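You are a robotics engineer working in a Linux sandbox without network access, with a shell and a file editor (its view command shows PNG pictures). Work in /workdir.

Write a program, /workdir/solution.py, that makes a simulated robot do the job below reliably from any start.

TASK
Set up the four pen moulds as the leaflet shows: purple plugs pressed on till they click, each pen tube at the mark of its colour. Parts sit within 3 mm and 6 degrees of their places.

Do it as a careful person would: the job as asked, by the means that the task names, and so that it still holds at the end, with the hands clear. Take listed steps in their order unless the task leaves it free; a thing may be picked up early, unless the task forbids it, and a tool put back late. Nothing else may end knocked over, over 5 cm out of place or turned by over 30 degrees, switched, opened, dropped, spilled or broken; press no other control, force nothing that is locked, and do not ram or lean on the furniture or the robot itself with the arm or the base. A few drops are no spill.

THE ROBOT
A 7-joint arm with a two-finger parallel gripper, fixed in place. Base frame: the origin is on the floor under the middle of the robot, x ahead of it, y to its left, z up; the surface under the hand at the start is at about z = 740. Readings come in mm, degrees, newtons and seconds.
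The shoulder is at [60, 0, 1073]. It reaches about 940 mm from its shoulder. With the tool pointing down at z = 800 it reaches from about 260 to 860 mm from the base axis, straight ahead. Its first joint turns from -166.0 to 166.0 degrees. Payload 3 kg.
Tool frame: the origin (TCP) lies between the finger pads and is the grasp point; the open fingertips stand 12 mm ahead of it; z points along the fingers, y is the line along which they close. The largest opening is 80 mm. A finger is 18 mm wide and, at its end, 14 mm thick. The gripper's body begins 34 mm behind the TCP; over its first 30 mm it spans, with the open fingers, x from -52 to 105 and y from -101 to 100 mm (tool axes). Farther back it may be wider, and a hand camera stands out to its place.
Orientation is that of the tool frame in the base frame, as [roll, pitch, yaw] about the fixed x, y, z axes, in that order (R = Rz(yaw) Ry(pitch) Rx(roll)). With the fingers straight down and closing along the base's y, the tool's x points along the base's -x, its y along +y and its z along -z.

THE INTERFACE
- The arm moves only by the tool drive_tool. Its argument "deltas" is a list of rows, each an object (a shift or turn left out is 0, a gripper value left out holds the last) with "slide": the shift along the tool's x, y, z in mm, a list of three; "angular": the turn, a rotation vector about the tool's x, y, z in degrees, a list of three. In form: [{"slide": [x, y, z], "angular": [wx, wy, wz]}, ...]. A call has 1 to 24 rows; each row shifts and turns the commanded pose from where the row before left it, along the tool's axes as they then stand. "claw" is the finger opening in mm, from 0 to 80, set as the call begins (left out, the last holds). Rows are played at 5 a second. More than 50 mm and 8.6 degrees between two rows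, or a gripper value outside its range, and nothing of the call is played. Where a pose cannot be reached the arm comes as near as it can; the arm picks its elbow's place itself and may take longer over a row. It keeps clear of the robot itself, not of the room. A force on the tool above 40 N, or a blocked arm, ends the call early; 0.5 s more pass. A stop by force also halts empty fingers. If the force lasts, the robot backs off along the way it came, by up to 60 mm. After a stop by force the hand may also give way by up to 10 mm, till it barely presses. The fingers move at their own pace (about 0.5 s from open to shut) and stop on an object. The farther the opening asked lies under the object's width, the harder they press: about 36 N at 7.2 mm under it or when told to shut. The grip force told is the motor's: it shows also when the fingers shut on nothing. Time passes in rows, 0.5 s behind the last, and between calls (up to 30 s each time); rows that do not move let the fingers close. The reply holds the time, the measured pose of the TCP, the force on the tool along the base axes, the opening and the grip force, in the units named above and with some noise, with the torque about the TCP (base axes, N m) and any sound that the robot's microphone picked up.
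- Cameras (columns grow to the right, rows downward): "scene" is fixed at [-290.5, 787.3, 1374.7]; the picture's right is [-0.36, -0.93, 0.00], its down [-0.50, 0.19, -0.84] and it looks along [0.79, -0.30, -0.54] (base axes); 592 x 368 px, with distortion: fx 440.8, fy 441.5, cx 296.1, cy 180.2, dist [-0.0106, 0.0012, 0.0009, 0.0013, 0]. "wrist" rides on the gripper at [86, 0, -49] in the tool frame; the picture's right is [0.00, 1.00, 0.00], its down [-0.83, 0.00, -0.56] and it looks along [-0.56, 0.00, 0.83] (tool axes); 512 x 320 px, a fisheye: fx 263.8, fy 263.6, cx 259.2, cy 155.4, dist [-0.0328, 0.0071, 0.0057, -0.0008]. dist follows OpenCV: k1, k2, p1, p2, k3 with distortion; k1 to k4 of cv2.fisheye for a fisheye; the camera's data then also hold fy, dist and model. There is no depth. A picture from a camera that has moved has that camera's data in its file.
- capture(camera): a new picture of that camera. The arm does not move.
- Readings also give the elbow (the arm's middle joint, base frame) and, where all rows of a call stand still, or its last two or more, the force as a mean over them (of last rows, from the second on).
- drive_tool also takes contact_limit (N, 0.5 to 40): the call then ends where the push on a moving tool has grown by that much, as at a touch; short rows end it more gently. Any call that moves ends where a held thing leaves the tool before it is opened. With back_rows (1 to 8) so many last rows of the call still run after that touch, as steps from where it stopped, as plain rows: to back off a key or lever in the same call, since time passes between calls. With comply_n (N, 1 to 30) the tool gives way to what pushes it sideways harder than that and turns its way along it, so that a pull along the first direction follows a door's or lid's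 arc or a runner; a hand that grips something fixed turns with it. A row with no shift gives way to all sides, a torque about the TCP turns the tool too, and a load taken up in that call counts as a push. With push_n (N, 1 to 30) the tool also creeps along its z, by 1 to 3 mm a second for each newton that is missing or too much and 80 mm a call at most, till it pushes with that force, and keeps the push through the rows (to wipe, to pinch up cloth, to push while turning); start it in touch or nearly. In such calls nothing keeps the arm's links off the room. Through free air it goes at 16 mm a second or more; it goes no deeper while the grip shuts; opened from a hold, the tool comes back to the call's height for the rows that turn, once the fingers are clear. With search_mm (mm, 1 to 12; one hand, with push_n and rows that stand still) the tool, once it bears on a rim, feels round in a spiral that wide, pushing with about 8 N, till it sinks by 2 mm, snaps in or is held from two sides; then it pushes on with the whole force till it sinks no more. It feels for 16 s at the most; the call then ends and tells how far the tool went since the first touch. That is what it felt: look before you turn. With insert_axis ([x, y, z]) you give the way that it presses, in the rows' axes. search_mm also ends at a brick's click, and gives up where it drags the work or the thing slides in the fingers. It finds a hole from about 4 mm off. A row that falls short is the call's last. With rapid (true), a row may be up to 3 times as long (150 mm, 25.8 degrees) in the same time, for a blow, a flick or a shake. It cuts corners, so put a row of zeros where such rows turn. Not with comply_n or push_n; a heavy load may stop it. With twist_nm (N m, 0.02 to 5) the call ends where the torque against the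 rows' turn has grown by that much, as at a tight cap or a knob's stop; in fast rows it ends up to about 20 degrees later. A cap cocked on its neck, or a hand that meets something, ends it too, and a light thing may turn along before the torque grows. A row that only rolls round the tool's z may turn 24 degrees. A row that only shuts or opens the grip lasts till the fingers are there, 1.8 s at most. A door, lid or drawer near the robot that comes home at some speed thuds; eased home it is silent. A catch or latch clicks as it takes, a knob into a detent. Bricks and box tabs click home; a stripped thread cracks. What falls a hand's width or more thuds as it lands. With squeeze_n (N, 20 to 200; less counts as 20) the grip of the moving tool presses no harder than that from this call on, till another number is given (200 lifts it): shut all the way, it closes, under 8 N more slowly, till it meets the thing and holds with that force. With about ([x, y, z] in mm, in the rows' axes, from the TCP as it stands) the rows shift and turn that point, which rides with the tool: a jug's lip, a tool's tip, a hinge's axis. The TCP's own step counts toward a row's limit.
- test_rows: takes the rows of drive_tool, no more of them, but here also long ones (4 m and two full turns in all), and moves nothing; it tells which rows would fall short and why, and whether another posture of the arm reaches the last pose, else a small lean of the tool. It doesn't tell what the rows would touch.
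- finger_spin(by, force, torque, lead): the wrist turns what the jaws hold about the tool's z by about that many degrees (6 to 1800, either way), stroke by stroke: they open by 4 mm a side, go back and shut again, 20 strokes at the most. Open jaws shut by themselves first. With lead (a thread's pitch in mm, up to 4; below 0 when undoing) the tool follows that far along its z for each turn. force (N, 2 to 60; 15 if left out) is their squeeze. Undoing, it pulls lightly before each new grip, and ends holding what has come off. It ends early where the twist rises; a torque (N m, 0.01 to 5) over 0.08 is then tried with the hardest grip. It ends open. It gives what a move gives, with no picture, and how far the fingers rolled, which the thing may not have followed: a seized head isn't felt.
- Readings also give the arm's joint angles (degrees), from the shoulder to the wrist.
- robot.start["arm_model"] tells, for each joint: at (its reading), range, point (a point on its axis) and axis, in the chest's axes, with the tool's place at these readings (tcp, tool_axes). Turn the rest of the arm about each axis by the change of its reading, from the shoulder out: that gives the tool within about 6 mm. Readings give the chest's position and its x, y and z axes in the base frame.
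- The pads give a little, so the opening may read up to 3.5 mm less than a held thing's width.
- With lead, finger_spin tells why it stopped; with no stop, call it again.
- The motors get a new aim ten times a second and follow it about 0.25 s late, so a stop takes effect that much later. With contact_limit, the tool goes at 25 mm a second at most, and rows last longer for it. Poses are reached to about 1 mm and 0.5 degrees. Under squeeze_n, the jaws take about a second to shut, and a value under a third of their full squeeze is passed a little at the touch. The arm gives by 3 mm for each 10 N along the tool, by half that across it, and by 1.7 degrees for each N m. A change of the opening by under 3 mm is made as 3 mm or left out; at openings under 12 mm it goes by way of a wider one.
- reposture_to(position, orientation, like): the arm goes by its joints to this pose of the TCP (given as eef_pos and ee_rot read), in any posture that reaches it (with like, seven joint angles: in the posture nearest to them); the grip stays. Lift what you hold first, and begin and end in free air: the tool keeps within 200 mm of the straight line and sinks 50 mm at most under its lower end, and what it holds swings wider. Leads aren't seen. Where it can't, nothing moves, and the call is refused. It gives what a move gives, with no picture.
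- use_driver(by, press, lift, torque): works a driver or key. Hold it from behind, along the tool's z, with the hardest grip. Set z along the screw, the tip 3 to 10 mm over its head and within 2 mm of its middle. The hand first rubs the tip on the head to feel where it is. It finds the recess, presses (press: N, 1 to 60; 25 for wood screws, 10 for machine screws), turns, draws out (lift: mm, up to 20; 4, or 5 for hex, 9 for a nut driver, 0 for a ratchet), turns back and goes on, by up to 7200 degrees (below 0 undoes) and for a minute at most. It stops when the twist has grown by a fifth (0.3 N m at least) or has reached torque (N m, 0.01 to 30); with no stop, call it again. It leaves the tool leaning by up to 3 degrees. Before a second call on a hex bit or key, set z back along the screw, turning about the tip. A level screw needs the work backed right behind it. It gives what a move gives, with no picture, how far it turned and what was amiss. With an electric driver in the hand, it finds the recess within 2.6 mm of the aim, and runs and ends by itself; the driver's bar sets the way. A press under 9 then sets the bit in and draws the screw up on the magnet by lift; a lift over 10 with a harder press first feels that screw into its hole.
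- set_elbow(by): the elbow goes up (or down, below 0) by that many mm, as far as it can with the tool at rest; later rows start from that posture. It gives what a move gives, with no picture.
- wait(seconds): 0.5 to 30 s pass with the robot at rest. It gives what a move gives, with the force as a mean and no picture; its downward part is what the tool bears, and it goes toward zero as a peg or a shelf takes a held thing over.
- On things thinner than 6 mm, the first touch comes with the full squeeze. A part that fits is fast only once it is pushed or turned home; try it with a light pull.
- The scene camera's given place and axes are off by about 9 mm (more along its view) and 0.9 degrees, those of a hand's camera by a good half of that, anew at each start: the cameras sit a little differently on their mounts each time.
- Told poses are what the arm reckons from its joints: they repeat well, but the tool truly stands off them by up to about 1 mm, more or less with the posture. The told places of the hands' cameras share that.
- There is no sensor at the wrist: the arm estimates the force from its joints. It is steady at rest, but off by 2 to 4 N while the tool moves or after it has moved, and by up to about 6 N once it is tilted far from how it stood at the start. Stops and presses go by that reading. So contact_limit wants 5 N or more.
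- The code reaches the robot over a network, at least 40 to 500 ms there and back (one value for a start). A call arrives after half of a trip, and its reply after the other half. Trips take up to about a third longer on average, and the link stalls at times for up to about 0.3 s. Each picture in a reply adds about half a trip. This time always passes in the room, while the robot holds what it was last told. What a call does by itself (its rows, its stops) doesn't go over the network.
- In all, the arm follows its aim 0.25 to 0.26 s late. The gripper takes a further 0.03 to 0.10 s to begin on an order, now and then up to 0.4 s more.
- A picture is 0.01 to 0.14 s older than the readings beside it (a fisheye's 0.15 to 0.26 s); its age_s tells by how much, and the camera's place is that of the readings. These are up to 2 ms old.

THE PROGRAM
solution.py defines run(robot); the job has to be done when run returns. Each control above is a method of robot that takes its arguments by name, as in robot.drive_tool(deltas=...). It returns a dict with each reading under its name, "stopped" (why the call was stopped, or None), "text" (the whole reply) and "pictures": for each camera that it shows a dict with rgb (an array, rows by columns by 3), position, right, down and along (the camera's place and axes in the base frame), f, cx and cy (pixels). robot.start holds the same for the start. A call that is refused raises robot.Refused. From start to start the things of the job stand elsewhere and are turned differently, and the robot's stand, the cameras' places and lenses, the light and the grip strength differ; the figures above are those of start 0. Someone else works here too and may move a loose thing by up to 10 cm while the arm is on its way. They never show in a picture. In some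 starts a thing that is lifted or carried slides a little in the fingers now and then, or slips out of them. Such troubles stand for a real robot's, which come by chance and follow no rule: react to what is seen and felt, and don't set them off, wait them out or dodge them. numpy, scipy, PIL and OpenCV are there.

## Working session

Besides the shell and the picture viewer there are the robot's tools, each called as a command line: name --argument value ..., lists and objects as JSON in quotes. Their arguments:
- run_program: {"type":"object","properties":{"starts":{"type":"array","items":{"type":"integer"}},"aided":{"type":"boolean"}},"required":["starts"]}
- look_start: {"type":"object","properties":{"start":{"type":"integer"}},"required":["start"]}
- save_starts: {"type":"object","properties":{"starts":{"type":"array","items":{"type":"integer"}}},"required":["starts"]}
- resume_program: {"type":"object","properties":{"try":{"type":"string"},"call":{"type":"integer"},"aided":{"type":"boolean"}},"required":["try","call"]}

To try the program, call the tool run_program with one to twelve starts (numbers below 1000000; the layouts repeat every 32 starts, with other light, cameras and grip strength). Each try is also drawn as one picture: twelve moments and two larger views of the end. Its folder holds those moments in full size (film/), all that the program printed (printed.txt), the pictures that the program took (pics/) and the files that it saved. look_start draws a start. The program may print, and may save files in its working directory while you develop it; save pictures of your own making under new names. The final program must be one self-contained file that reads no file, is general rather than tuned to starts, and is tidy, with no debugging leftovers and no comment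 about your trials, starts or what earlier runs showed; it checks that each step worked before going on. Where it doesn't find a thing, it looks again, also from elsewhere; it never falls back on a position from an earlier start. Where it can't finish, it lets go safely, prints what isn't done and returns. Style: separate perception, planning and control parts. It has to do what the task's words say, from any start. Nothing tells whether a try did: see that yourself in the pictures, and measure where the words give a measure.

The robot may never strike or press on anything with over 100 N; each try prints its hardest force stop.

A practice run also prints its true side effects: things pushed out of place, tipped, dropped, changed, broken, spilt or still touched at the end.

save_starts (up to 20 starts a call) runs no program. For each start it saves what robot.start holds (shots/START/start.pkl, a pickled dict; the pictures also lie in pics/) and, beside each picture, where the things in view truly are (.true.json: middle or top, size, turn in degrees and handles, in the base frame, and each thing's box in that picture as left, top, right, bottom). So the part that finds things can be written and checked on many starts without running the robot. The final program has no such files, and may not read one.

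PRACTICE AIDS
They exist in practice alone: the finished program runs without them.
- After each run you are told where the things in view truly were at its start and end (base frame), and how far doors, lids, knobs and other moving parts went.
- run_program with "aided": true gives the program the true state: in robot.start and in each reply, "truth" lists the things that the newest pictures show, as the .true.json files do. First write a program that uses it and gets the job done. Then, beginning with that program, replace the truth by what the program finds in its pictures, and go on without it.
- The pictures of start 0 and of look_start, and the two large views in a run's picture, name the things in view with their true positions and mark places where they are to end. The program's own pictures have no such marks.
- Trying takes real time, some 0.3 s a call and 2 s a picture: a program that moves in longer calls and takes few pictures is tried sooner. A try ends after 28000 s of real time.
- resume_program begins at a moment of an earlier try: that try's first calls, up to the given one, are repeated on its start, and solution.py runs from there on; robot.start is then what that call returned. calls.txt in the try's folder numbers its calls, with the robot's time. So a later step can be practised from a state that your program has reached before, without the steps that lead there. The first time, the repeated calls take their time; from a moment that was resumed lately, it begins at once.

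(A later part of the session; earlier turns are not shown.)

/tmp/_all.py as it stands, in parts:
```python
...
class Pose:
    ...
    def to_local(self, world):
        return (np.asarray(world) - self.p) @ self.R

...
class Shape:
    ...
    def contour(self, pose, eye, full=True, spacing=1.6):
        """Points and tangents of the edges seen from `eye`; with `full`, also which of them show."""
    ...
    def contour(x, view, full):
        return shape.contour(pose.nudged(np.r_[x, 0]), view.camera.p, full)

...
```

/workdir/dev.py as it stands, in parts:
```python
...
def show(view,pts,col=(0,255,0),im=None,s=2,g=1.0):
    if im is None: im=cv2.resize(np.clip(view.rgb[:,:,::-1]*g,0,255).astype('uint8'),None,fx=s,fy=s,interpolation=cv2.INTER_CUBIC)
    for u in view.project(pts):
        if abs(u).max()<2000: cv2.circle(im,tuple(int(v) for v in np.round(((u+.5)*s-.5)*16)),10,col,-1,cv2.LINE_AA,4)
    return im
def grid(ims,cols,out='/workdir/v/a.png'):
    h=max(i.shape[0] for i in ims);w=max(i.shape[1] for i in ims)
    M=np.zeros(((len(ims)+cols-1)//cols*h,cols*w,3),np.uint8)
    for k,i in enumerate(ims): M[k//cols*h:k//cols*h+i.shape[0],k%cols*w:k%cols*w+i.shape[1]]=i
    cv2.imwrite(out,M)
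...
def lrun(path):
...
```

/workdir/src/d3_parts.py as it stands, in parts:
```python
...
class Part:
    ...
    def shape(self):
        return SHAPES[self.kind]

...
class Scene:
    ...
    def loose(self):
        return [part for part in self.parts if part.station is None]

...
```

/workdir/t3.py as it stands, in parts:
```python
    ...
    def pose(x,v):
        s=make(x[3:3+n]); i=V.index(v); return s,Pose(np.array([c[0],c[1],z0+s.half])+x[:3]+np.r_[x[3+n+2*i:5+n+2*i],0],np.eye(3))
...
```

```bash
cd /workdir && cat src/f_room.py src/h_arm.py src/c_shapes.py
```

```text
# ======================================================================================================
# Planning: room for the hand
# ======================================================================================================

def box_surface(low, high, spacing):
    sides = [np.linspace(a, b, int((b - a) / spacing) + 2) for a, b in zip(low, high)]
    points = np.array(list(itertools.product(*sides)))
    return points[(np.isclose(points, low) | np.isclose(points, high)).any(1)]


HAND_BOXES = [((-23, -105, -62), (23, 105, -32)), ((-30, -105, -107), (30, 105, -62)),      # the body
              ((-55, -47, -86), (-27, 47, -43)),                                            # the box on its back
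              ((73, -17, -79), (113, 17, -39)), ((28, -16, -97), (76, 16, -62)),            # the camera
              ((-47, -47, -260), (47, 47, -107)), ((-30, -98, -165), (30, -47, -110))]      # the last link
HAND_BODY = np.vstack([box_surface(low, high, 9.0 if high[2] > -100 else 16.0) for low, high in HAND_BOXES])
BALL = unit(box_surface((-1, -1, -1), (1, 1, 0.2), 0.6))


@functools.lru_cache(None)
def hand_points(width, opening):
    """Points on the hand, with the room that its fingers sweep between two gaps."""
    fingers = []
    for z in np.r_[np.arange(-32, 0, 4.0), np.arange(0, FINGERTIP + 1, 2.0)]:
        thick, half = np.interp(z, (-27, -10), (26, 14)), np.interp(z, (-27, -10), (11, FINGER_HALF))
        layer = box_surface((-half, width / 2, -1), (half, opening / 2 + thick, 1), 3.5 if z > -1 else 5.0)
        fingers.append(layer[layer[:, 2] == (1 if z == FINGERTIP else 0) if z > -1 else layer[:, 2] == 1])
        fingers[-1][:, 2] = z
    fingers = np.vstack(fingers)
    return np.vstack([fingers, fingers * (1, -1, 1), HAND_BODY])


class Obstacles:
    """Height maps of the scene, grown by several margins. A tighter fit costs more."""

    MARGINS = ((1.2, 1.5), (3.5, 0.5), (6.0, 0.15), (12.0, 0.0))

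    def __init__(self, scene, around=None, skip=()):
        self.scene = scene
        if around is None:
            self.grid = scene.room
        else:
            middle = np.round(scene.board.to_local(around)[:2] / 1.25) * 1.25 + 0.625
            self.grid = Grid(scene.board, middle - 350, middle + 350, 1.25)
        cells = self.grid.points()
        ground = scene.ground(cells).astype(np.float32)
        things = np.where(scene.fixtures[scene.grid.index(cells)] & (ground < scene.board.p[2] + 1),
                          scene.board.p[2] + FIXTURE_HEIGHT, 0).astype(np.float32)
        solids = [(part.shape, part.pose) for part in scene.parts if part not in skip]
        for shape, pose in solids + [(PIN, scene.pin(k).shifted(PIN.half * UP)) for k in range(4)
                                     if not any(part.station == k for part in scene.parts)]:
            points = pose.to_world(shape.surface(1.2))
            np.maximum.at(things, self.grid.index(points), points[:, 2])
        self.maps, grown = [], 0
        for margin, _ in self.MARGINS:
            cells = max(int(np.ceil(margin / self.grid.cell)) - grown, 0)
            disc = cv2.getStructuringElement(cv2.MORPH_ELLIPSE, (2 * cells + 1,) * 2) if cells > 1 else np.ones((3, 3))
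            if cells:
                ground, things, grown = cv2.dilate(ground, disc), cv2.dilate(things, disc), grown + cells
            self.maps.append(np.maximum(ground + 0.5, things + 0.7 * margin))

    def cost(self, points):
        """For each row of points, the cost of its tightest fit; infinite where it collides."""
        height, cells = points[..., 2], self.grid.index(points)
        cost = np.full(len(points), np.inf)
        for heights, (_, price) in zip(self.maps, self.MARGINS):
            cost[(height >= heights[cells]).all(1)] = price
        scene = self.scene
        cells = scene.room.index(points)
        depth, place = scene.clutter[cells] + 10, scene.room.xy[cells]
        behind = (place[..., 0] > BOARD_HALF[0]) & (np.abs(place[..., 1]) < BOARD_HALF[1] + 100)
        leans_back = behind & (height > scene.table + 15 + 3 * depth)
        return cost + np.where(((depth > 0) & ~leans_back).any(1), np.inf, 0.6 * (depth > 0).any(1))

    def hand_cost(self, poses, points):
        return np.concatenate([self.cost(np.array([pose.to_world(points) for pose in poses[i:i + 200]]))
                               for i in range(0, len(poses), 200)])

    def arm_cost(self, kinematics, joints):
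        pivots = kinematics.forward(joints)[2]
        wrist, toward_elbow = pivots[:, 5], unit(pivots[:, 3] - pivots[:, 5])
        return self.cost(np.hstack([(wrist + along * toward_elbow)[:, None] + radius * BALL
                                    for along, radius in ((0, 80), (80, 85), (170, 75))]))


# ======================================================================================================
# Control: the arm
# ======================================================================================================

TOUCH = 6.0         # N: the least push that the arm can tell from its own friction
EMPTY_GAP = 3.5


class Trouble(Exception):
    """A step did not work; the job looks again and decides what to do."""


class Arm:
    """Drives the tool to poses in the base frame and keeps the latest readings."""

    def __init__(self, robot, planner):
        self.robot, self.planner, self.calibration = robot, planner, Calibration()
        self.grip, self.clicks = None, 0
        self._read(robot.start)
        self.aim = self.pose
        self.camera = self.pose.inverse() @ View(robot.start["pictures"]["wrist"], self.calibration).told

    def _read(self, reply):
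        self.pose = Pose(np.array(reply["eef_pos"], float),
                         Rotation.from_euler("xyz", reply["ee_rot"], degrees=True).as_matrix())
        self.force = np.array(reply["wrist_force"], float)
        self.gap = float(reply["finger_gap"])
        self.joints = np.array(reply["joint angles"], float)
        self.elbow = np.array(reply["elbow"], float)
        self.stopped = reply.get("stopped")
        self.clicks += any(line.startswith("heard") and ("snap" in line or "click" in line)
                           for line in reply["text"].splitlines())
        if self.grip and self.gap < EMPTY_GAP:
            self.grip, self.aim = None, self.pose
            raise Trouble("the part has slipped out of the fingers")

    def _call(self, control, **arguments):
        try:
            self._read(control(**arguments))
        except self.robot.Refused as refusal:
            raise Trouble("the arm finds no way there") from refusal

    @property
    def outline(self):
        return self.grip.outline if self.grip else hand_points(0.0, 80.0)

    def _rows(self, poses, pace):
        rows, last = [], self.aim
        for pose in poses:
            count = int(max(np.array(last.apart(pose)) / (pace, 8.0))) + 1
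            stops = [last.toward(pose, i / count) for i in range(count + 1)]
            rows += [({"slide": a.to_local(b.p).tolist(), "angular": rotvec_of(a.R.T @ b.R).tolist()}, b)
                     for a, b in zip(stops, stops[1:])]
            last = pose
        return rows

    def move(self, *poses, pace=45.0, still=0, **options):
        """Drive through the poses, `pace` mm a row at most. False if the robot stopped early."""
        poses = poses or (self.aim,)
        rows = self._rows(poses, pace) + [({"slide": [0, 0, 0]}, poses[-1])] * still
        for i in range(0, len(rows), 24):
            deltas, stops = zip(*rows[i:i + 24])
            self._call(self.robot.drive_tool, deltas=list(deltas), **options)
            if self.stopped:
                self.aim = self._stopping_place((self.aim,) + stops)
                return False
            self.aim = stops[-1]
        return True

    def _stopping_place(self, stops):
        """After a stop the robot aims at the place on its way that the tool has got to."""
        places = []
        for a, b in zip(stops, stops[1:]):
            way = b.p - a.p
            places.append(a.toward(b, np.clip((self.pose.p - a.p) @ way / (way @ way + 1e-9), -10, 1)))
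        place = min(places, key=lambda place: sum(place.apart(self.pose)))
        return place if place.near(self.pose, 3.0, 2.0) else self.pose

    def feel(self, goal, pace=2.0):
        """Creep toward a pose till something is touched. True if it got there."""
        return self.move(goal, pace=pace, contact_limit=TOUCH)

    def lower(self, goal):
        """Go to a pose near things, where nothing should be in the way."""
        if not self.move(goal, pace=10.0, contact_limit=1.5 * TOUCH):
            raise Trouble("the hand was stopped on its way down")

    def settle(self, goal):
        """Like `lower`, but making up for what the arm falls short by."""
        self.lower(goal)
        for _ in range(2):
            if not self.pose.near(goal, 1.0, 0.9):
                self.aim = self.aim.toward(self.pose, 0.7)
                self.move(goal, pace=5.0, still=1)
        if not self.pose.near(goal, 3.0, 2.0):
            raise Trouble("the arm does not reach")

    def push(self, axis, depth, most, idle):
        """Push against `axis` in small steps, giving way sideways, till the tool is `depth` lower, the force
        has grown from `idle` by `most`, or something clicks."""
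        end, clicks = self.pose.p @ axis - depth, self.clicks
        for _ in range(int(depth / 2 + most / 4) + 2):
            force = self.force - idle
            if self.clicks > clicks or force @ axis > most or self.pose.p @ axis < end:
                break
            side = force - (force @ axis) * axis
            give = 0.12 * side * (np.linalg.norm(side) > 4)
            if not self.move(self.aim.shifted(give - 2 * axis), still=2):
                break

    def ease_off(self, axis):
        """Stop pushing, without moving the tool."""
        ahead = (self.pose.p - self.aim.p) @ axis
        if ahead > 1.5:
            self.move(self.aim.shifted(ahead * axis), pace=5.0)

    def rise(self):
        """Go straight up to travelling height."""
        if not self.pose.near(self.aim, 3.0, 2.0):
            self.aim = self.pose
        top = self.planner.raised(self.aim, self.outline)
        height = top.p[2] - self.aim.p[2]
        if height > 2:
            self.move(*(self.aim.shifted(min(z, height) * UP) for z in (4, 10, 20, 35, height)), pace=25.0)

    def travel(self, goal, joints, **options):
        """Go up and across to a pose at travelling height, in about that posture."""
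        self.rise()
        self.move(*self.planner.route(self.joints, joints, self.outline), goal, **options)
        if not self.pose.near(goal, 4.0, 3.0):
            self._reposture(goal, joints)
        sag = self.planner.kinematics.forward(joints)[2][0, 3, 2] - self.elbow[2]
        if sag > 30:
            self._call(self.robot.set_elbow, by=float(sag))
        self.aim = self.aim.toward(self.pose, 0.25 if self.pose.near(goal, 1.5, 1.0) else 1.0)

    def _reposture(self, goal, joints):
        self.aim = self.pose
        self.move(self.planner.raised(self.aim, self.outline).shifted(60 * UP))
        self._call(self.robot.reposture_to, position=(goal.p + 60 * UP).tolist(), like=joints.tolist(),
                   orientation=Rotation.from_matrix(goal.R).as_euler("xyz", degrees=True).tolist())
        self.aim = self.pose
        if not self.move(goal):
            raise Trouble("the arm does not reach")

    def close_on(self, grip):
        """Shut the fingers. True if they hold something of the grip's width."""
        self.move(claw=0, still=3)
        self.grip = grip if grip.least_gap < self.gap < grip.width + 2 else None
        return self.grip is not None

    def open_to(self, opening):
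        self.grip = None
        self.move(claw=float(opening), still=2)

    def looking_at(self, point, heading, lean, distance):
        """The pose of the tool from which the hand's camera has a point in the middle of its picture."""
        R = hand_axes(heading, lean)
        return Pose(point - R @ (self.camera.p + distance * self.camera.axis), R)

    def look(self):
        """A picture from the hand's camera, with the arm at rest."""
        self._call(self.robot.wait, seconds=0.5)
        return View(self.robot.capture(camera="wrist")["pictures"]["wrist"], self.calibration, self.pose, self.gap)


# ======================================================================================================
# Perception: what the things look like
# ======================================================================================================

class Shape:
    """A turned part. `profile` lists (radius, height) from the foot up; the origin is at half height."""

    def __init__(self, profile, bore=0.0, clear=False):
        self.radii, heights = np.array(profile, float).T
        self.length = heights[-1]
        self.heights = heights - self.length / 2
        self.half = self.length / 2
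        self.radius = self.radii.max()
        self.bore, self.clear = bore, clear
        around = np.radians(np.arange(0, 360, 45) + 22.5)
        rims = list(zip(self.radii, self.heights))
        rims += [(self.radius_at(z), z) for z in np.arange(8 - self.half, self.half, 8)]
        self.feelers = np.array([(r * np.cos(a), r * np.sin(a), z) for r, z in rims for a in around - around[0]])
        self.probes = np.array([((self.radius_at(z) - 1.5) * np.cos(a), (self.radius_at(z) - 1.5) * np.sin(a), z)
                                for z in np.linspace(-0.9, 0.9, 4) * self.half for a in around])

    def radius_at(self, z):
        return np.interp(z, self.heights + np.arange(len(self.heights)) * 1e-6, self.radii, left=-1, right=-1)

    def contour(self, pose, eye, full=True, spacing=1.6):
        """Points and tangents of the edges seen from `eye`; with `full`, also which of them show."""
        cx, cy, cz = pose.to_local(eye)
        bearing, away = np.arctan2(cy, cx), np.hypot(cx, cy) + 1e-6
        points, tangents, always = [], [], []
        rims = [(r, z, self.clear) for r, z in zip(self.radii, self.heights)]
        rims += [(self.bore, z, self.clear or z * cz > 0) for z in (-self.half, self.half) if self.bore]
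        for r, z, shown in rims:
            a = bearing + np.linspace(0, 2 * np.pi, int(2 * np.pi * r / spacing), endpoint=False)
            points.append(np.stack([r * np.cos(a), r * np.sin(a), np.full_like(a, z)], 1))
            tangents.append(np.stack([-np.sin(a), np.cos(a), 0 * a], 1))
            always.append(np.full(len(a), shown))
        for i, side in itertools.product(np.flatnonzero(np.diff(self.heights) > 1), (-1, 1)):
            rise = self.heights[i + 1] - self.heights[i]
            slope = (self.radii[i + 1] - self.radii[i]) / rise
            up = np.linspace(0, rise, int(rise / spacing) + 2)[1:-1]
            a = bearing + side * np.arccos(np.clip((self.radii[i] + slope * (cz - self.heights[i])) / away, -1, 1))
            r = self.radii[i] + slope * up
            points.append(np.stack([r * np.cos(a), r * np.sin(a), self.heights[i] + up], 1))
            tangents.append(np.tile([slope * np.cos(a), slope * np.sin(a), 1], (len(up), 1)))
            always.append(np.full(len(up), self.clear))
        points, seen = np.vstack(points), np.concatenate(always)
        if full and not self.clear:
            reach = np.geomspace(0.7, max(self.length, 2 * self.radius), 16)
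            rays = points[:, None] + np.r_[-reach, reach][:, None] * unit(points - (cx, cy, cz))[:, None]
            seen |= ~self.holds(rays, -0.08).any(1)
        return pose.to_world(points), np.vstack(tangents) @ pose.R.T, seen

    def holds(self, local, margin=0.0):
        z = local[..., 2]
        radius = self.radius_at(np.clip(z, -self.half + 1e-3, self.half - 1e-3))
        return (np.abs(z) < self.half + margin) & (np.hypot(local[..., 0], local[..., 1]) < radius + margin)

    def surface(self, spacing=3.0):
        """Points all over the outside."""
        rings = [(self.radius_at(z), z) for z in np.arange(-self.half + 0.01, self.half, spacing)]
        rings += list(zip(self.radii, self.heights))
        rings += [(r, self.heights[end]) for end in (0, -1) for r in np.arange(0.1, self.radii[end], spacing)]
        return np.array([(r * np.cos(a), r * np.sin(a), z) for r, z in rings
                         for a in np.linspace(0, 2 * np.pi, int(2 * np.pi * r / spacing) + 1, endpoint=False)])


SHAPES = {
    "plug": Shape([(17, 0), (17, 11.5), (12, 11.5), (12, 18), (10.5, 20), (5.2, 20), (5.2, 30.5), (3.6, 34)]),
    "tube": Shape([(7.5, 0), (7.5, 60)], bore=5.5),
    "stopper": Shape([(3.2, 0), (5.2, 4.3), (5.2, 11.8), (7.5, 11.8), (7.5, 25)]),
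    "sleeve": Shape([(14.8, 0), (14.8, 80)], bore=12.4, clear=True),
}
PIN = Shape([(4.5, 0), (4.5, 6.5), (3.3, 8)])
STOPPER_HEAD = Shape([(7.5, 0), (7.5, 13.2)])
ORDER = ("plug", "tube", "stopper", "sleeve")
SEAT = {"plug": 0.0, "tube": 20.0, "stopper": 68.5, "sleeve": 11.4}     # of the foot, above the base's top
ENTRY = {"plug": 8.0, "tube": 14.0, "stopper": 11.8, "sleeve": 82.5}    # how far it slides down to that seat
COLOURS = ("red", "yellow", "green", "blue")

# The base, about the middle of its top face, with the red mark toward -x.
BASE_HALF = np.array([130.0, 45.0])
BASE_HEIGHT = 22.0
STATION_X = np.array([-93.0, -31.0, 31.0, 93.0])
MARK_Y, MARK_HALF, PIN_Y = -35.3, np.array([20.0, 9.0]), 8.1

TABLE_HEIGHT = 740.0

# The fingers, in the tool's frame.
FINGERTIP, PAD_MIDDLE, PAD_BACK, FINGER_HALF = 12.0, 4.0, -5.0, 9.0

# The work board, about the middle of its top face, with x across it and away from the robot.
BOARD_HALF = np.array([100.0, 420.0])
BOARD_HEIGHT = FIXTURE_HEIGHT = 12.0
ELBOW_ROOM = 175.0      # how far past the board's ends the arm may go
WORK_AREA = ((-320, -580), (260, 620))


def rectangle_edges(middle, half, counts, sunk=0.6):
    """Points and tangents round a level rectangle, whose softened edges show a little below its face."""
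    points, tangents = [], []
    for axis, side in itertools.product((0, 1), (-1, 1)):
        edge = np.full((counts[axis], 3), -sunk)
        edge[:, axis] = middle[axis] + np.linspace(-1, 1, counts[axis]) * (half[axis] - 3)
        edge[:, 1 - axis] = middle[1 - axis] + side * half[1 - axis]
        points.append(edge)
        tangents.append(np.tile(np.eye(3)[axis], (len(edge), 1)))
    return np.vstack(points), np.vstack(tangents)


BASE_EDGES = [np.vstack(lines) for lines in zip(
    rectangle_edges((0, 0), BASE_HALF - 0.6, (12, 8)),
    *(rectangle_edges((x, MARK_Y), MARK_HALF, (8, 6)) for x in STATION_X))]
```

```bash
cd /workdir && cat > t36.py <<'E'
from dev import *
d,view,scene=lrun('runs/018_start7')
ims=[]
for i in (152,153,154):
    v=view(i); sc=scene(155)
    im=None
    for p in sc.loose():
        im=show(v,p.shape.contour(p.pose,v.pose.p if hasattr(v,'pose') else v.told.p)[0][::3],im=im)
        print(p,sc.base.to_local(p.pose.p),sc.base.R.T@p.pose.axis, sc.board.to_local(p.pose.p))
    ims.append(im)
grid(ims,2)
E
python3 t36.py; cat src/d3_parts.py
```

```text
sleeve [-32.86 -97.02  -7.18] [ 1.    0.04 -0.01] [ -34.26 -121.56   14.29]
sleeve [-32.86 -97.02  -7.18] [ 1.    0.04 -0.01] [ -34.26 -121.56   14.29]
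sleeve [-32.86 -97.02  -7.18] [ 1.    0.04 -0.01] [ -34.26 -121.56   14.29]


# ======================================================================================================
# Perception: the loose parts
# ======================================================================================================

@dataclass(eq=False)
class Part:
    kind: str
    pose: Pose
    colour: int = None      # a tube's colour, as the number of its station
    station: int = None     # where on the base it stands, once it does
    score: float = 0.0
    moves: int = 0          # how often it has been set down again
    seen_near: bool = False

    @property
    def shape(self):
        return SHAPES[self.kind]

    @property
    def tilt(self):
        return angle_between(self.pose.axis, UP)

    @property
    def layer(self):
        return self.colour if self.kind == "tube" else LAYER[self.kind]

    def __str__(self):
        return f"{COLOURS[self.colour]} tube" if self.kind == "tube" else self.kind


LEAST_SCORE = 0.3
LAYER = {"plug": 4, "stopper": 5, "sleeve": 6}
RESTING_TILTS = {"plug": (0, 120), "tube": (0, 90), "stopper": (0, 91, 180), "sleeve": (0, 90)}
LEANING_TILTS = {"plug": (22, 33, 95), "tube": (75,), "stopper": (60, 120), "sleeve": (79,)}


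class Scene:
    """The board with its low wooden fixtures, the base, and the parts."""

    def __init__(self, board, base, views):
        self.board, self.base, self.parts = board, base, []
        self.grid = Grid(board, -BOARD_HALF, BOARD_HALF + 1, 2.0)

        def wood(view):
            red, blue = view.chroma()
            plain = 1 - ramp(paints(view).max(2), 0.05, 0.3)
            return np.dstack([ramp(red - blue, 0.15, 0.3) * plain, plain])

        low, high = (self.grid.gather(views, wood, z)[0] for z in (2, FIXTURE_HEIGHT - 3))
        wooden = np.minimum(low[..., 0] / (low[..., 1] + 0.1), high[..., 0] / (high[..., 1] + 0.1)) > 0.5
        wooden = ndimage.binary_fill_holes(np.pad(wooden[3:-3, 3:-3], 3))
        self.blocks = ndimage.binary_opening(wooden, np.ones((12, 12)))
        self.fixtures = ndimage.binary_dilation(wooden)
        self.room = Grid(board, (-460, -800), (520, 800), 5.0)
        self.clutter = np.full(self.room.shape, -100.0)

    def map_clutter(self, views):
        """How deep each cell of the room lies in what stands behind the board, or too far past its ends."""
        def tone(view):
            red, blue = view.chroma()
            return blue - red

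        x, y = self.room.xy[..., 0], self.room.xy[..., 1]
        beyond = np.maximum(np.abs(x) - BOARD_HALF[0], np.abs(y) - BOARD_HALF[1])
        bare_tone = np.median(self.room.gather(views, tone, -BOARD_HEIGHT)[0][(beyond > 20) & (beyond < 60)])

        def bare(view):
            own = view.covered_by(view.rays(), self.base, np.r_[-BASE_HALF - 5, -BASE_HEIGHT], np.r_[BASE_HALF + 5, 9])
            for part in self.parts:
                own |= silhouette(view, part, 5)
            return (own | (np.abs(cv2.blur(tone(view), (5, 5)) - bare_tone) < 0.16)).astype(np.float32)

        share, seen = self.room.gather(views, bare, -BOARD_HEIGHT)
        foreign = ((seen < 0.03) | (share[..., 0] * (seen + 0.02) < 0.25 * seen)) & (x > BOARD_HALF[0] + 40)
        foreign = ndimage.binary_opening(np.pad(foreign, 9, "edge"), np.ones((9, 9)))[9:-9, 9:-9]
        foreign = np.maximum.accumulate(foreign, axis=0) | (np.abs(y) > BOARD_HALF[1] + ELBOW_ROOM)
        self.clutter = self.room.cell * (ndimage.distance_transform_edt(foreign)
                                         - ndimage.distance_transform_edt(~foreign))

    @property
    def table(self):
        return self.board.p[2] - BOARD_HEIGHT

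    def ground(self, points):
        """The height of what a part could rest on, under each point."""
        on_board = (np.abs(self.board.to_local(points)[..., :2]) < BOARD_HALF).all(-1)
        height = self.table + on_board * (BOARD_HEIGHT + FIXTURE_HEIGHT * self.blocks[self.grid.index(points)])
        top = self.base.p[2] - (points - self.base.p)[..., :2] @ self.base.axis[:2] / self.base.axis[2]
        local = self.base.to_local(np.concatenate([points[..., :2], top[..., None]], -1))
        return np.where((np.abs(local[..., :2]) < BASE_HALF).all(-1), top, height)

    def settled(self, shape, middles, R):
        """The middles, moved up or down till the lowest spot of parts with the axes R is on the ground."""
        feelers = shape.feelers @ R.T
        lowest = feelers[feelers[:, 2] < feelers[:, 2].min() + 1.5]
        spot = np.r_[lowest[:, :2].mean(0), lowest[:, 2].min()]
        return middles + (self.ground(middles + spot) - middles[..., 2] - spot[2])[..., None] * UP

    def over_step(self, shape, middles, R, slack=0.0):
        """How far parts, shrunk by `slack`, clear ground that is higher than their lowest spot."""
        points = middles[..., None, :] + (shape.feelers - slack * unit(shape.feelers)) @ R.T
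        ground = self.ground(points)
        raised = ground > points[..., 2].min(-1, keepdims=True) + 4
        return np.where(raised, points[..., 2] - ground, np.inf).min(-1)

    def pin(self, station):
        """The foot of a station's pin, with the base's axes."""
        return self.base.nudged(np.array([STATION_X[station], PIN_Y, 0, 0, 0, 0]))

    def seat(self, kind, station):
        """Where a part belongs at a station."""
        return self.pin(station).shifted((SEAT[kind] + SHAPES[kind].half) * self.base.axis)

    def move_base(self, base):
        for part in self.parts:
            if part.station is not None:
                part.pose = base @ self.base.inverse() @ part.pose
        self.base = base

    def loose(self):
        return [part for part in self.parts if part.station is None]

    def stack(self, station):
        return {part.kind: part for part in self.parts if part.station == station}

    def layers(self):
        """How many of the leaflet's steps are done at all four stations."""
        return min(len(self.stack(station)) for station in range(4))

    def evidence(self, view):
        """Per pixel and layer, how much it looks like that sort of part, and whether that can be told."""
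        if "evidence" not in view.cache:
            view.cache["evidence"] = self._evidence(view)
        return view.cache["evidence"]

    def _evidence(self, view):
        rays, eye = view.rays(), view.camera.p

        def hit(z):
            return eye + rays * ((self.board.p[2] + z - eye[2]) / np.minimum(rays[..., 2], -0.05))[..., None]

        marks = view.covered_by(rays, self.base, (-BASE_HALF[0], MARK_Y - MARK_HALF[1] - 2, -1),
                                (BASE_HALF[0], MARK_Y + MARK_HALF[1] + 2, 1))
        on_base = view.covered_by(rays, self.base, np.r_[-BASE_HALF - 2, -BASE_HEIGHT], np.r_[BASE_HALF + 2, 1])
        free = (view.clear > 0) & (paints(view).max(2) < 0.3) & ~on_base
        for z in (0, FIXTURE_HEIGHT / 2, FIXTURE_HEIGHT):
            free &= ~self.fixtures[self.grid.index(hit(z))]
        on_board = view.covered_by(rays, self.board, np.r_[-BOARD_HALF, -BOARD_HEIGHT], np.r_[BOARD_HALF, 0])
        spot = self.board.to_local(hit(-BOARD_HEIGHT))[..., :2]
        red, blue = view.chroma()
        light = np.log(view.rgb.mean(2) + 4)
        pale = free & ~on_board & (blue - red > -0.25) & (light > np.median(light[free]) + 0.15)
        patches, count = ndimage.label(ndimage.binary_opening(pale, iterations=2))
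        footprint = ((hit(0) - eye) ** 2).sum(2) / view.focal.prod()
        clutter = (np.r_[0, ndimage.sum(footprint, patches, np.arange(count) + 1)] > 7000)[patches]
        on_table = ~on_board & (spot > WORK_AREA[0]).all(2) & (spot < WORK_AREA[1]).all(2)
        clutter = ndimage.binary_dilation(clutter, iterations=4)
        on_table &= ~clutter
        over_table = ndimage.binary_erosion(on_table & ~on_base, iterations=2)
        on_board, on_table = (ndimage.binary_erosion(mask & free, iterations=2) for mask in (on_board, on_table))

        zoom = np.clip(280 / (eye[2] - self.table), 1, 2.2)
        lighter = light - ground_value(light, on_board, 0.08, zoom)
        greyer = ramp(blue - red - ground_value(blue - red, on_table, 0.06, zoom), 0.12, 0.3)
        paler = light - ground_value(light, on_table & (greyer < 0.1), 0.15, zoom)
        neutral = ramp(np.abs(blue - red), 0.3, 0.18)
        white = np.where(on_board, ramp(lighter, 0.55, 0.9) * neutral, on_table * greyer * ramp(paler, 0.15, 0.4))
        near = int(16 * view.focal[0] / (eye[2] - self.table + 60)) | 1
        by_white = cv2.dilate(cv2.blur(white, (3, 3)), cv2.getStructuringElement(cv2.MORPH_ELLIPSE, (near, near)))
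        stopper = np.maximum(white, 0.8 * by_white * np.where(on_board, ramp(lighter, 0.25, 0.6), on_table * greyer))
        sleeve = np.where(on_board, ramp(lighter, 0.04, 0.28) * ramp(lighter, 1.2, 0.8) * neutral,
                          on_table * greyer * ramp(paler, 0.6, 0.3))
        coloured = paints(view).copy()      # the wood's warm light dulls the green and blue tubes
        dull = np.dstack([ramp(red, 0.05, -0.15) * ramp(blue, -0.1, -0.25), ramp(blue, -0.1, 0.08) * ramp(red, 0.16, 0.08)])
        coloured[..., 2:4] = np.maximum(coloured[..., 2:4], dull * (over_table * ramp(paler, -0.15, -0.4))[..., None])
        known = np.dstack([view.clear * ~marks] * 4 + [view.clear] + [on_board | on_table | clutter] * 2)
        known = known.astype(np.float32)
        return np.dstack([coloured, stopper, sleeve]).astype(np.float32) * known, known


def ground_value(value, mask, tolerance, zoom):
    """The slowly changing value of the ground inside `mask`, unmoved by things that rise above it."""
    weight = mask.astype(np.float32)
    for sigma in (12, 7, 5, 5):
        total, share = (cv2.GaussianBlur(cv2.resize(image.astype(np.float32), None, fx=0.25, fy=0.25,
                                                    interpolation=cv2.INTER_AREA), (0, 0), sigma * zoom)
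                        for image in (weight * value, weight))
        ground = cv2.resize(total / (share + 1e-6), value.shape[::-1])
        rise = (value - ground) / tolerance
        weight = mask / (1 + np.where(rise > 0, rise, rise / 3) ** 2) ** 2
    return ground


def ridges(view, height):
    """How much each pixel lies on a thin bright line, such as a clear sleeve's rim at that height."""
    if "ridges" not in view.cache:
        width = int(np.clip(5.5 * view.focal[0] / max(view.camera.p[2] - height, 1) + 1, 5, 15)) | 1
        lines = cv2.morphologyEx(np.log(view.rgb[..., 2] + 4), cv2.MORPH_TOPHAT,
                                 cv2.getStructuringElement(cv2.MORPH_ELLIPSE, (width, width)))
        view.cache["ridges"] = ramp(lines, 0.03, 0.18)
    return view.cache["ridges"]


def silhouette(view, part, grow=1.5):
    """The pixels that a part covers."""
    mask = np.zeros(view.clear.shape, np.uint8)
    if view.camera.to_local(part.pose.p)[2] > 0:
        points = part.shape.surface(8.0)
        hull = cv2.convexHull(view.project(part.pose.to_world(points + grow * unit(points))).astype(np.int32))
        cv2.fillConvexPoly(mask, hull, 1)
    return mask > 0


class Finder:
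    """Searches a set of pictures for one sort of part; what other parts cover is left out."""

    def __init__(self, scene, views, kind, layer, others):
        self.scene, self.views, self.shape, self.kind = scene, views, SHAPES[kind], kind
        self.images = {view: np.dstack([image[..., layer] for image in scene.evidence(view)]) for view in views}
        for part in others:
            self.leave_out(part)

    def leave_out(self, part):
        for view, image in self.images.items():
            if not part.shape.clear or self.kind == "sleeve":
                image[silhouette(view, part)] = 0

    def scores(self, middles, axes):
        """For many poses, how well the evidence fills the outline and ends there: 1 is perfect."""
        shape = self.shape
        heights = np.linspace(-0.8, 0.8, 4) * shape.half
        widths = np.array([shape.radius_at(np.linspace(z - 3, z + 3, 5)).max() + 3.5 for z in heights])
        total, weight = np.zeros(len(middles)), np.zeros(len(middles))
        for view, image in self.images.items():
            trust = view.trust(middles)
            use = np.flatnonzero((trust > 0.15) & view.sees(middles))
            if not len(use):
                continue
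            middle, axis = middles[use, None], axes[use, None]
            sight = unit(middle - view.camera.p)
            across = unit(np.cross(axis, sight) + 1e-6)
            third = np.cross(across, axis)
            inside = middle + shape.probes[:, :1] * across + shape.probes[:, 1:2] * third + shape.probes[:, 2:] * axis
            beside = [middle + heights[:, None] * axis + side * widths[:, None] * across for side in (-1, 1)]
            ends = [middle + side * (shape.half * axis + (3.5 + radius * np.abs((axis * sight).sum(2, keepdims=True)))
                                     * np.cross(sight, across))
                    for side, radius in ((-1, shape.radii[0]), (1, shape.radii[-1]))]
            values = view.sample(image, view.project(np.concatenate([inside, *beside, *ends, *ends], 1)))
            if self.kind == "tube":
                values[:, :len(shape.probes)] *= self._through_wall((axis * sight).sum(2), (third * sight).sum(2))
            fill, rim = values[:, :len(shape.probes)].mean(1), values[:, len(shape.probes):].mean(1)
            total[use] += trust[use] * (fill[:, 0] - fill[:, 1] * 0.8 * rim[:, 0] / (rim[:, 1] + 0.1))
            weight[use] += trust[use] * fill[:, 1]
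        return total / (weight + 0.25 * min(len(self.views) / 4, 1))

    def _through_wall(self, along, aslant):
        """Which probes are seen through a tube's painted wall, and not through its bare end."""
        x, y, z = self.shape.probes.T
        at_end = y - (self.shape.half + z * np.sign(along)) * aslant / (np.abs(along) + 1e-6)
        return (np.hypot(x, at_end) > self.shape.radius + 1)[..., None]

    def score(self, pose):
        return float(self.scores(pose.p[None], pose.axis[None])[0])

    def guesses(self, area, count):
        """The likeliest resting poses in an area of the board's frame, apart from each other."""
        scene, shape = self.scene, self.shape
        grid = Grid(scene.board, *area, 3.0)
        levels = np.linspace(-8, 0.8 * shape.length, 7)
        seen = np.array([grid.gather(self.views, self.images.get, z)[0] for z in levels])
        seen = seen[..., 0] / (seen[..., 1] + 0.15)
        found = []
        for tilt in RESTING_TILTS[self.kind] + LEANING_TILTS[self.kind]:
            rise = abs(np.cos(np.radians(tilt))) * shape.length + np.sin(np.radians(tilt)) * 1.6 * shape.radius
            likely = ndimage.gaussian_filter(seen[levels < max(rise - 6, 3)].mean(0), 0.45 * shape.radius / grid.cell)
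            peaks = ndimage.maximum_filter(likely, int(shape.length / grid.cell))
            rank = np.where((likely > 0.1) & (likely > 0.6 * peaks), likely / (peaks + 0.3), 0).ravel()
            headings = np.arange(0, 180 if tilt == 90 else 360, 15.0) if 0 < tilt < 180 else [0]
            cells = np.argsort(-rank)[:min(np.count_nonzero(rank), 2400 * count // len(headings))]
            spots = grid.points().reshape(-1, 3)[cells]
            for heading in headings:
                R = turn(heading * UP) @ turn([0, tilt, 0])
                middles = scene.settled(shape, spots, R)
                middles = middles[scene.over_step(shape, middles, R, 2.5) > -3]
                if tilt in LEANING_TILTS[self.kind]:
                    middles = middles[scene.over_step(shape, middles, R) < 4]
                axes = np.tile(R[:, 2], (len(middles), 1))
                prior = 1.1 if tilt == 0 else 1.0 if tilt in RESTING_TILTS[self.kind] else 0.9
                found.append((prior * self.scores(middles, axes), middles, axes))
        scores, middles, axes = (np.concatenate(column) for column in zip(*found))
        best, crowd, twins = [], np.zeros(len(scores)), np.zeros(len(scores))
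        while len(best) < 4 * count and len(scores) and scores.max() > 0.12:
            top = scores.argmax()
            best.append(Pose(middles[top], frame_along(axes[top])))
            apart, alike = np.linalg.norm(middles - middles[top], axis=1), axes @ axes[top]
            crowd += apart < 0.6 * shape.length
            twins += (apart < 0.6 * shape.length) & (np.abs(axes[:, 2] - axes[top, 2]) < 0.01)
            same = (apart < 1.2 * shape.radius) & ((np.abs(alike) if shape.bore else alike) > 0.9)
            scores[same | (crowd >= 4) | (twins >= 2)] = 0
        return best

    def refine(self, pose, slack=3.0):
        """Fit a pose on the edges, and lay it flat or upright where it nearly is. Gives it with its score."""
        shape = self.shape
        views = [view for view in self.views if view.trust(pose.p) > 0.3 and view.sees(pose.p)]
        views = sorted(views, key=lambda view: -view.trust(pose.p))[:7]
        if not views:
            return pose, 0.0
        reaches = tuple(r * max(views[0].scale_at(pose.p), 1) ** 0.7 for r in (slack + 1, 3, 2, 1.5))
        pose, fit = fit_part(shape, pose, views, (slack,) * 3 + (2 * slack,) * 2, reaches)
        sight = unit(sum(view.trust(pose.p) * unit(pose.p - view.camera.p) for view in views))
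        tilt, belief = angle_between(pose.axis, UP), 0.6
        if abs(self.scene.over_step(shape, pose.p, pose.R)) < 4:
            belief = 0.85
        for resting in RESTING_TILTS[self.kind]:
            if abs(tilt - resting) < 130 / shape.length + 1.5:
                R = turn(np.degrees(np.arctan2(pose.axis[1], pose.axis[0])) * UP) @ turn([0, resting, 0])
                middle = self.scene.settled(shape, pose.p, R)
                if -12 < pose.p[2] - middle[2] < 3.5:
                    middle = pose.p + sight * (middle[2] - pose.p[2]) / min(sight[2], -0.5)
                    sigmas = (0.3, 2, 2, 3, 0) if 0 < resting < 180 else (2, 2, 0.3, 0, 0)
                    pose, fit = fit_part(shape, Pose(middle, R), views, sigmas, reaches[-3:])
                    belief = 0.9 if resting == 180 else 1.0
        return pose, self.score(pose) * (0.4 + fit.support) * belief


def rim_score(scene, views, pose):
    """How clearly a standing sleeve's upper rim shows, as a thin bright ring."""
    shape, total, weight = SHAPES["sleeve"], 0.0, 0.3
    top = pose.p + np.sign(pose.axis[2]) * shape.half * pose.axis
    angles = np.linspace(0, 2 * np.pi, 32, endpoint=False)
    ring = np.outer(np.cos(angles), pose.R[:, 0]) + np.outer(np.sin(angles), pose.R[:, 1])
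    rings = top + ((shape.radius + shape.bore) / 2 + np.array([0, -3.5, 3.5]))[:, None, None] * ring
    for view in views:
        share = view.trust(top) * view.sees(rings).all(0)
        on, within, around = view.sample(ridges(view, scene.board.p[2] + shape.length), view.project(rings))
        total, weight = total + (share * (on - (within + around) / 2)).mean(), weight + share.mean()
    return total / weight


class SleeveFinder(Finder):
    """A standing clear sleeve may show nothing but its upper rim."""

    def score(self, pose):
        return super().score(pose) + (rim_score(self.scene, self.views, pose) if abs(pose.axis[2]) > 0.95 else 0)

    def guesses(self, area, count):
        shape, grid = self.shape, Grid(self.scene.board, *area, 1.25)
        off = np.hypot(*np.mgrid[-16:17, -16:17]) * grid.cell - (shape.radius + shape.bore) / 2
        on, beside = np.exp(-(off / 1.2) ** 2), np.exp(-((np.abs(off) - 3.5) / 1.2) ** 2)
        top = self.scene.board.p[2] + shape.length
        lines = grid.gather(self.views, lambda view: ridges(view, top), shape.length)[0][..., 0]
        rings = cv2.filter2D(lines, -1, (on / on.sum() - beside / beside.sum()).astype(np.float32))
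        peaks = (rings == ndimage.maximum_filter(rings, 21)) & (rings > 0.08)
        middles = grid.points(shape.half)[peaks][np.argsort(-rings[peaks])[:count + 2]]
        return [Pose(p, np.eye(3)) for p in middles] + super().guesses(area, count)


def finder_for(scene, views, part, others):
    return (SleeveFinder if part.shape.clear else Finder)(scene, views, part.kind, part.layer, others)


def overlap(a, b):
    return b.shape.holds(b.pose.to_local(a.pose.to_world(a.shape.probes * (0.7, 0.7, 1))), -0.5).any()


def find_loose(scene, views, kind, colour, count, others, area=WORK_AREA):
    """Up to `count` loose parts of one sort, the surest first, that do not overlap `others`."""
    finder = finder_for(scene, views, Part(kind, None, colour), others)
    candidates = [Part(kind, pose, colour, None, score)
                  for pose, score in map(finder.refine, finder.guesses(area, count + 1))]
    found = []
    for part in sorted(candidates, key=lambda part: -part.score):
        if len(found) < count and part.score > LEAST_SCORE and not any(overlap(part, b) for b in others + found):
            found.append(part)
    return found


def find_all_loose(scene, views):
    """All parts that are not mounted yet, as far as the pictures show them."""
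    mounted, found = [part for part in scene.parts if part.station is not None], []
    for kind in ORDER:
        for colour in range(4) if kind == "tube" else [None]:
            count = (1 if kind == "tube" else 4) - sum(p.kind == kind and p.colour == colour for p in mounted)
            found += find_loose(scene, views, kind, colour, count, mounted + found) if count else []
    return found


def find_again(scene, views, part, reach=45.0):
    """A loose part's pose and score in new pictures, searched for around its last known place."""
    others = [other for other in scene.parts if other is not part]
    finder, middle = finder_for(scene, views, part, others), scene.board.to_local(part.pose.p)[:2]
    found = [finder.refine(pose) for pose in [part.pose] + finder.guesses((middle - reach, middle + reach), 2)]
    found = [(pose, score) for pose, score in found if not any(overlap(Part(part.kind, pose), b) for b in others)]
    return max(found, key=lambda item: item[1], default=(part.pose, 0.0))
```

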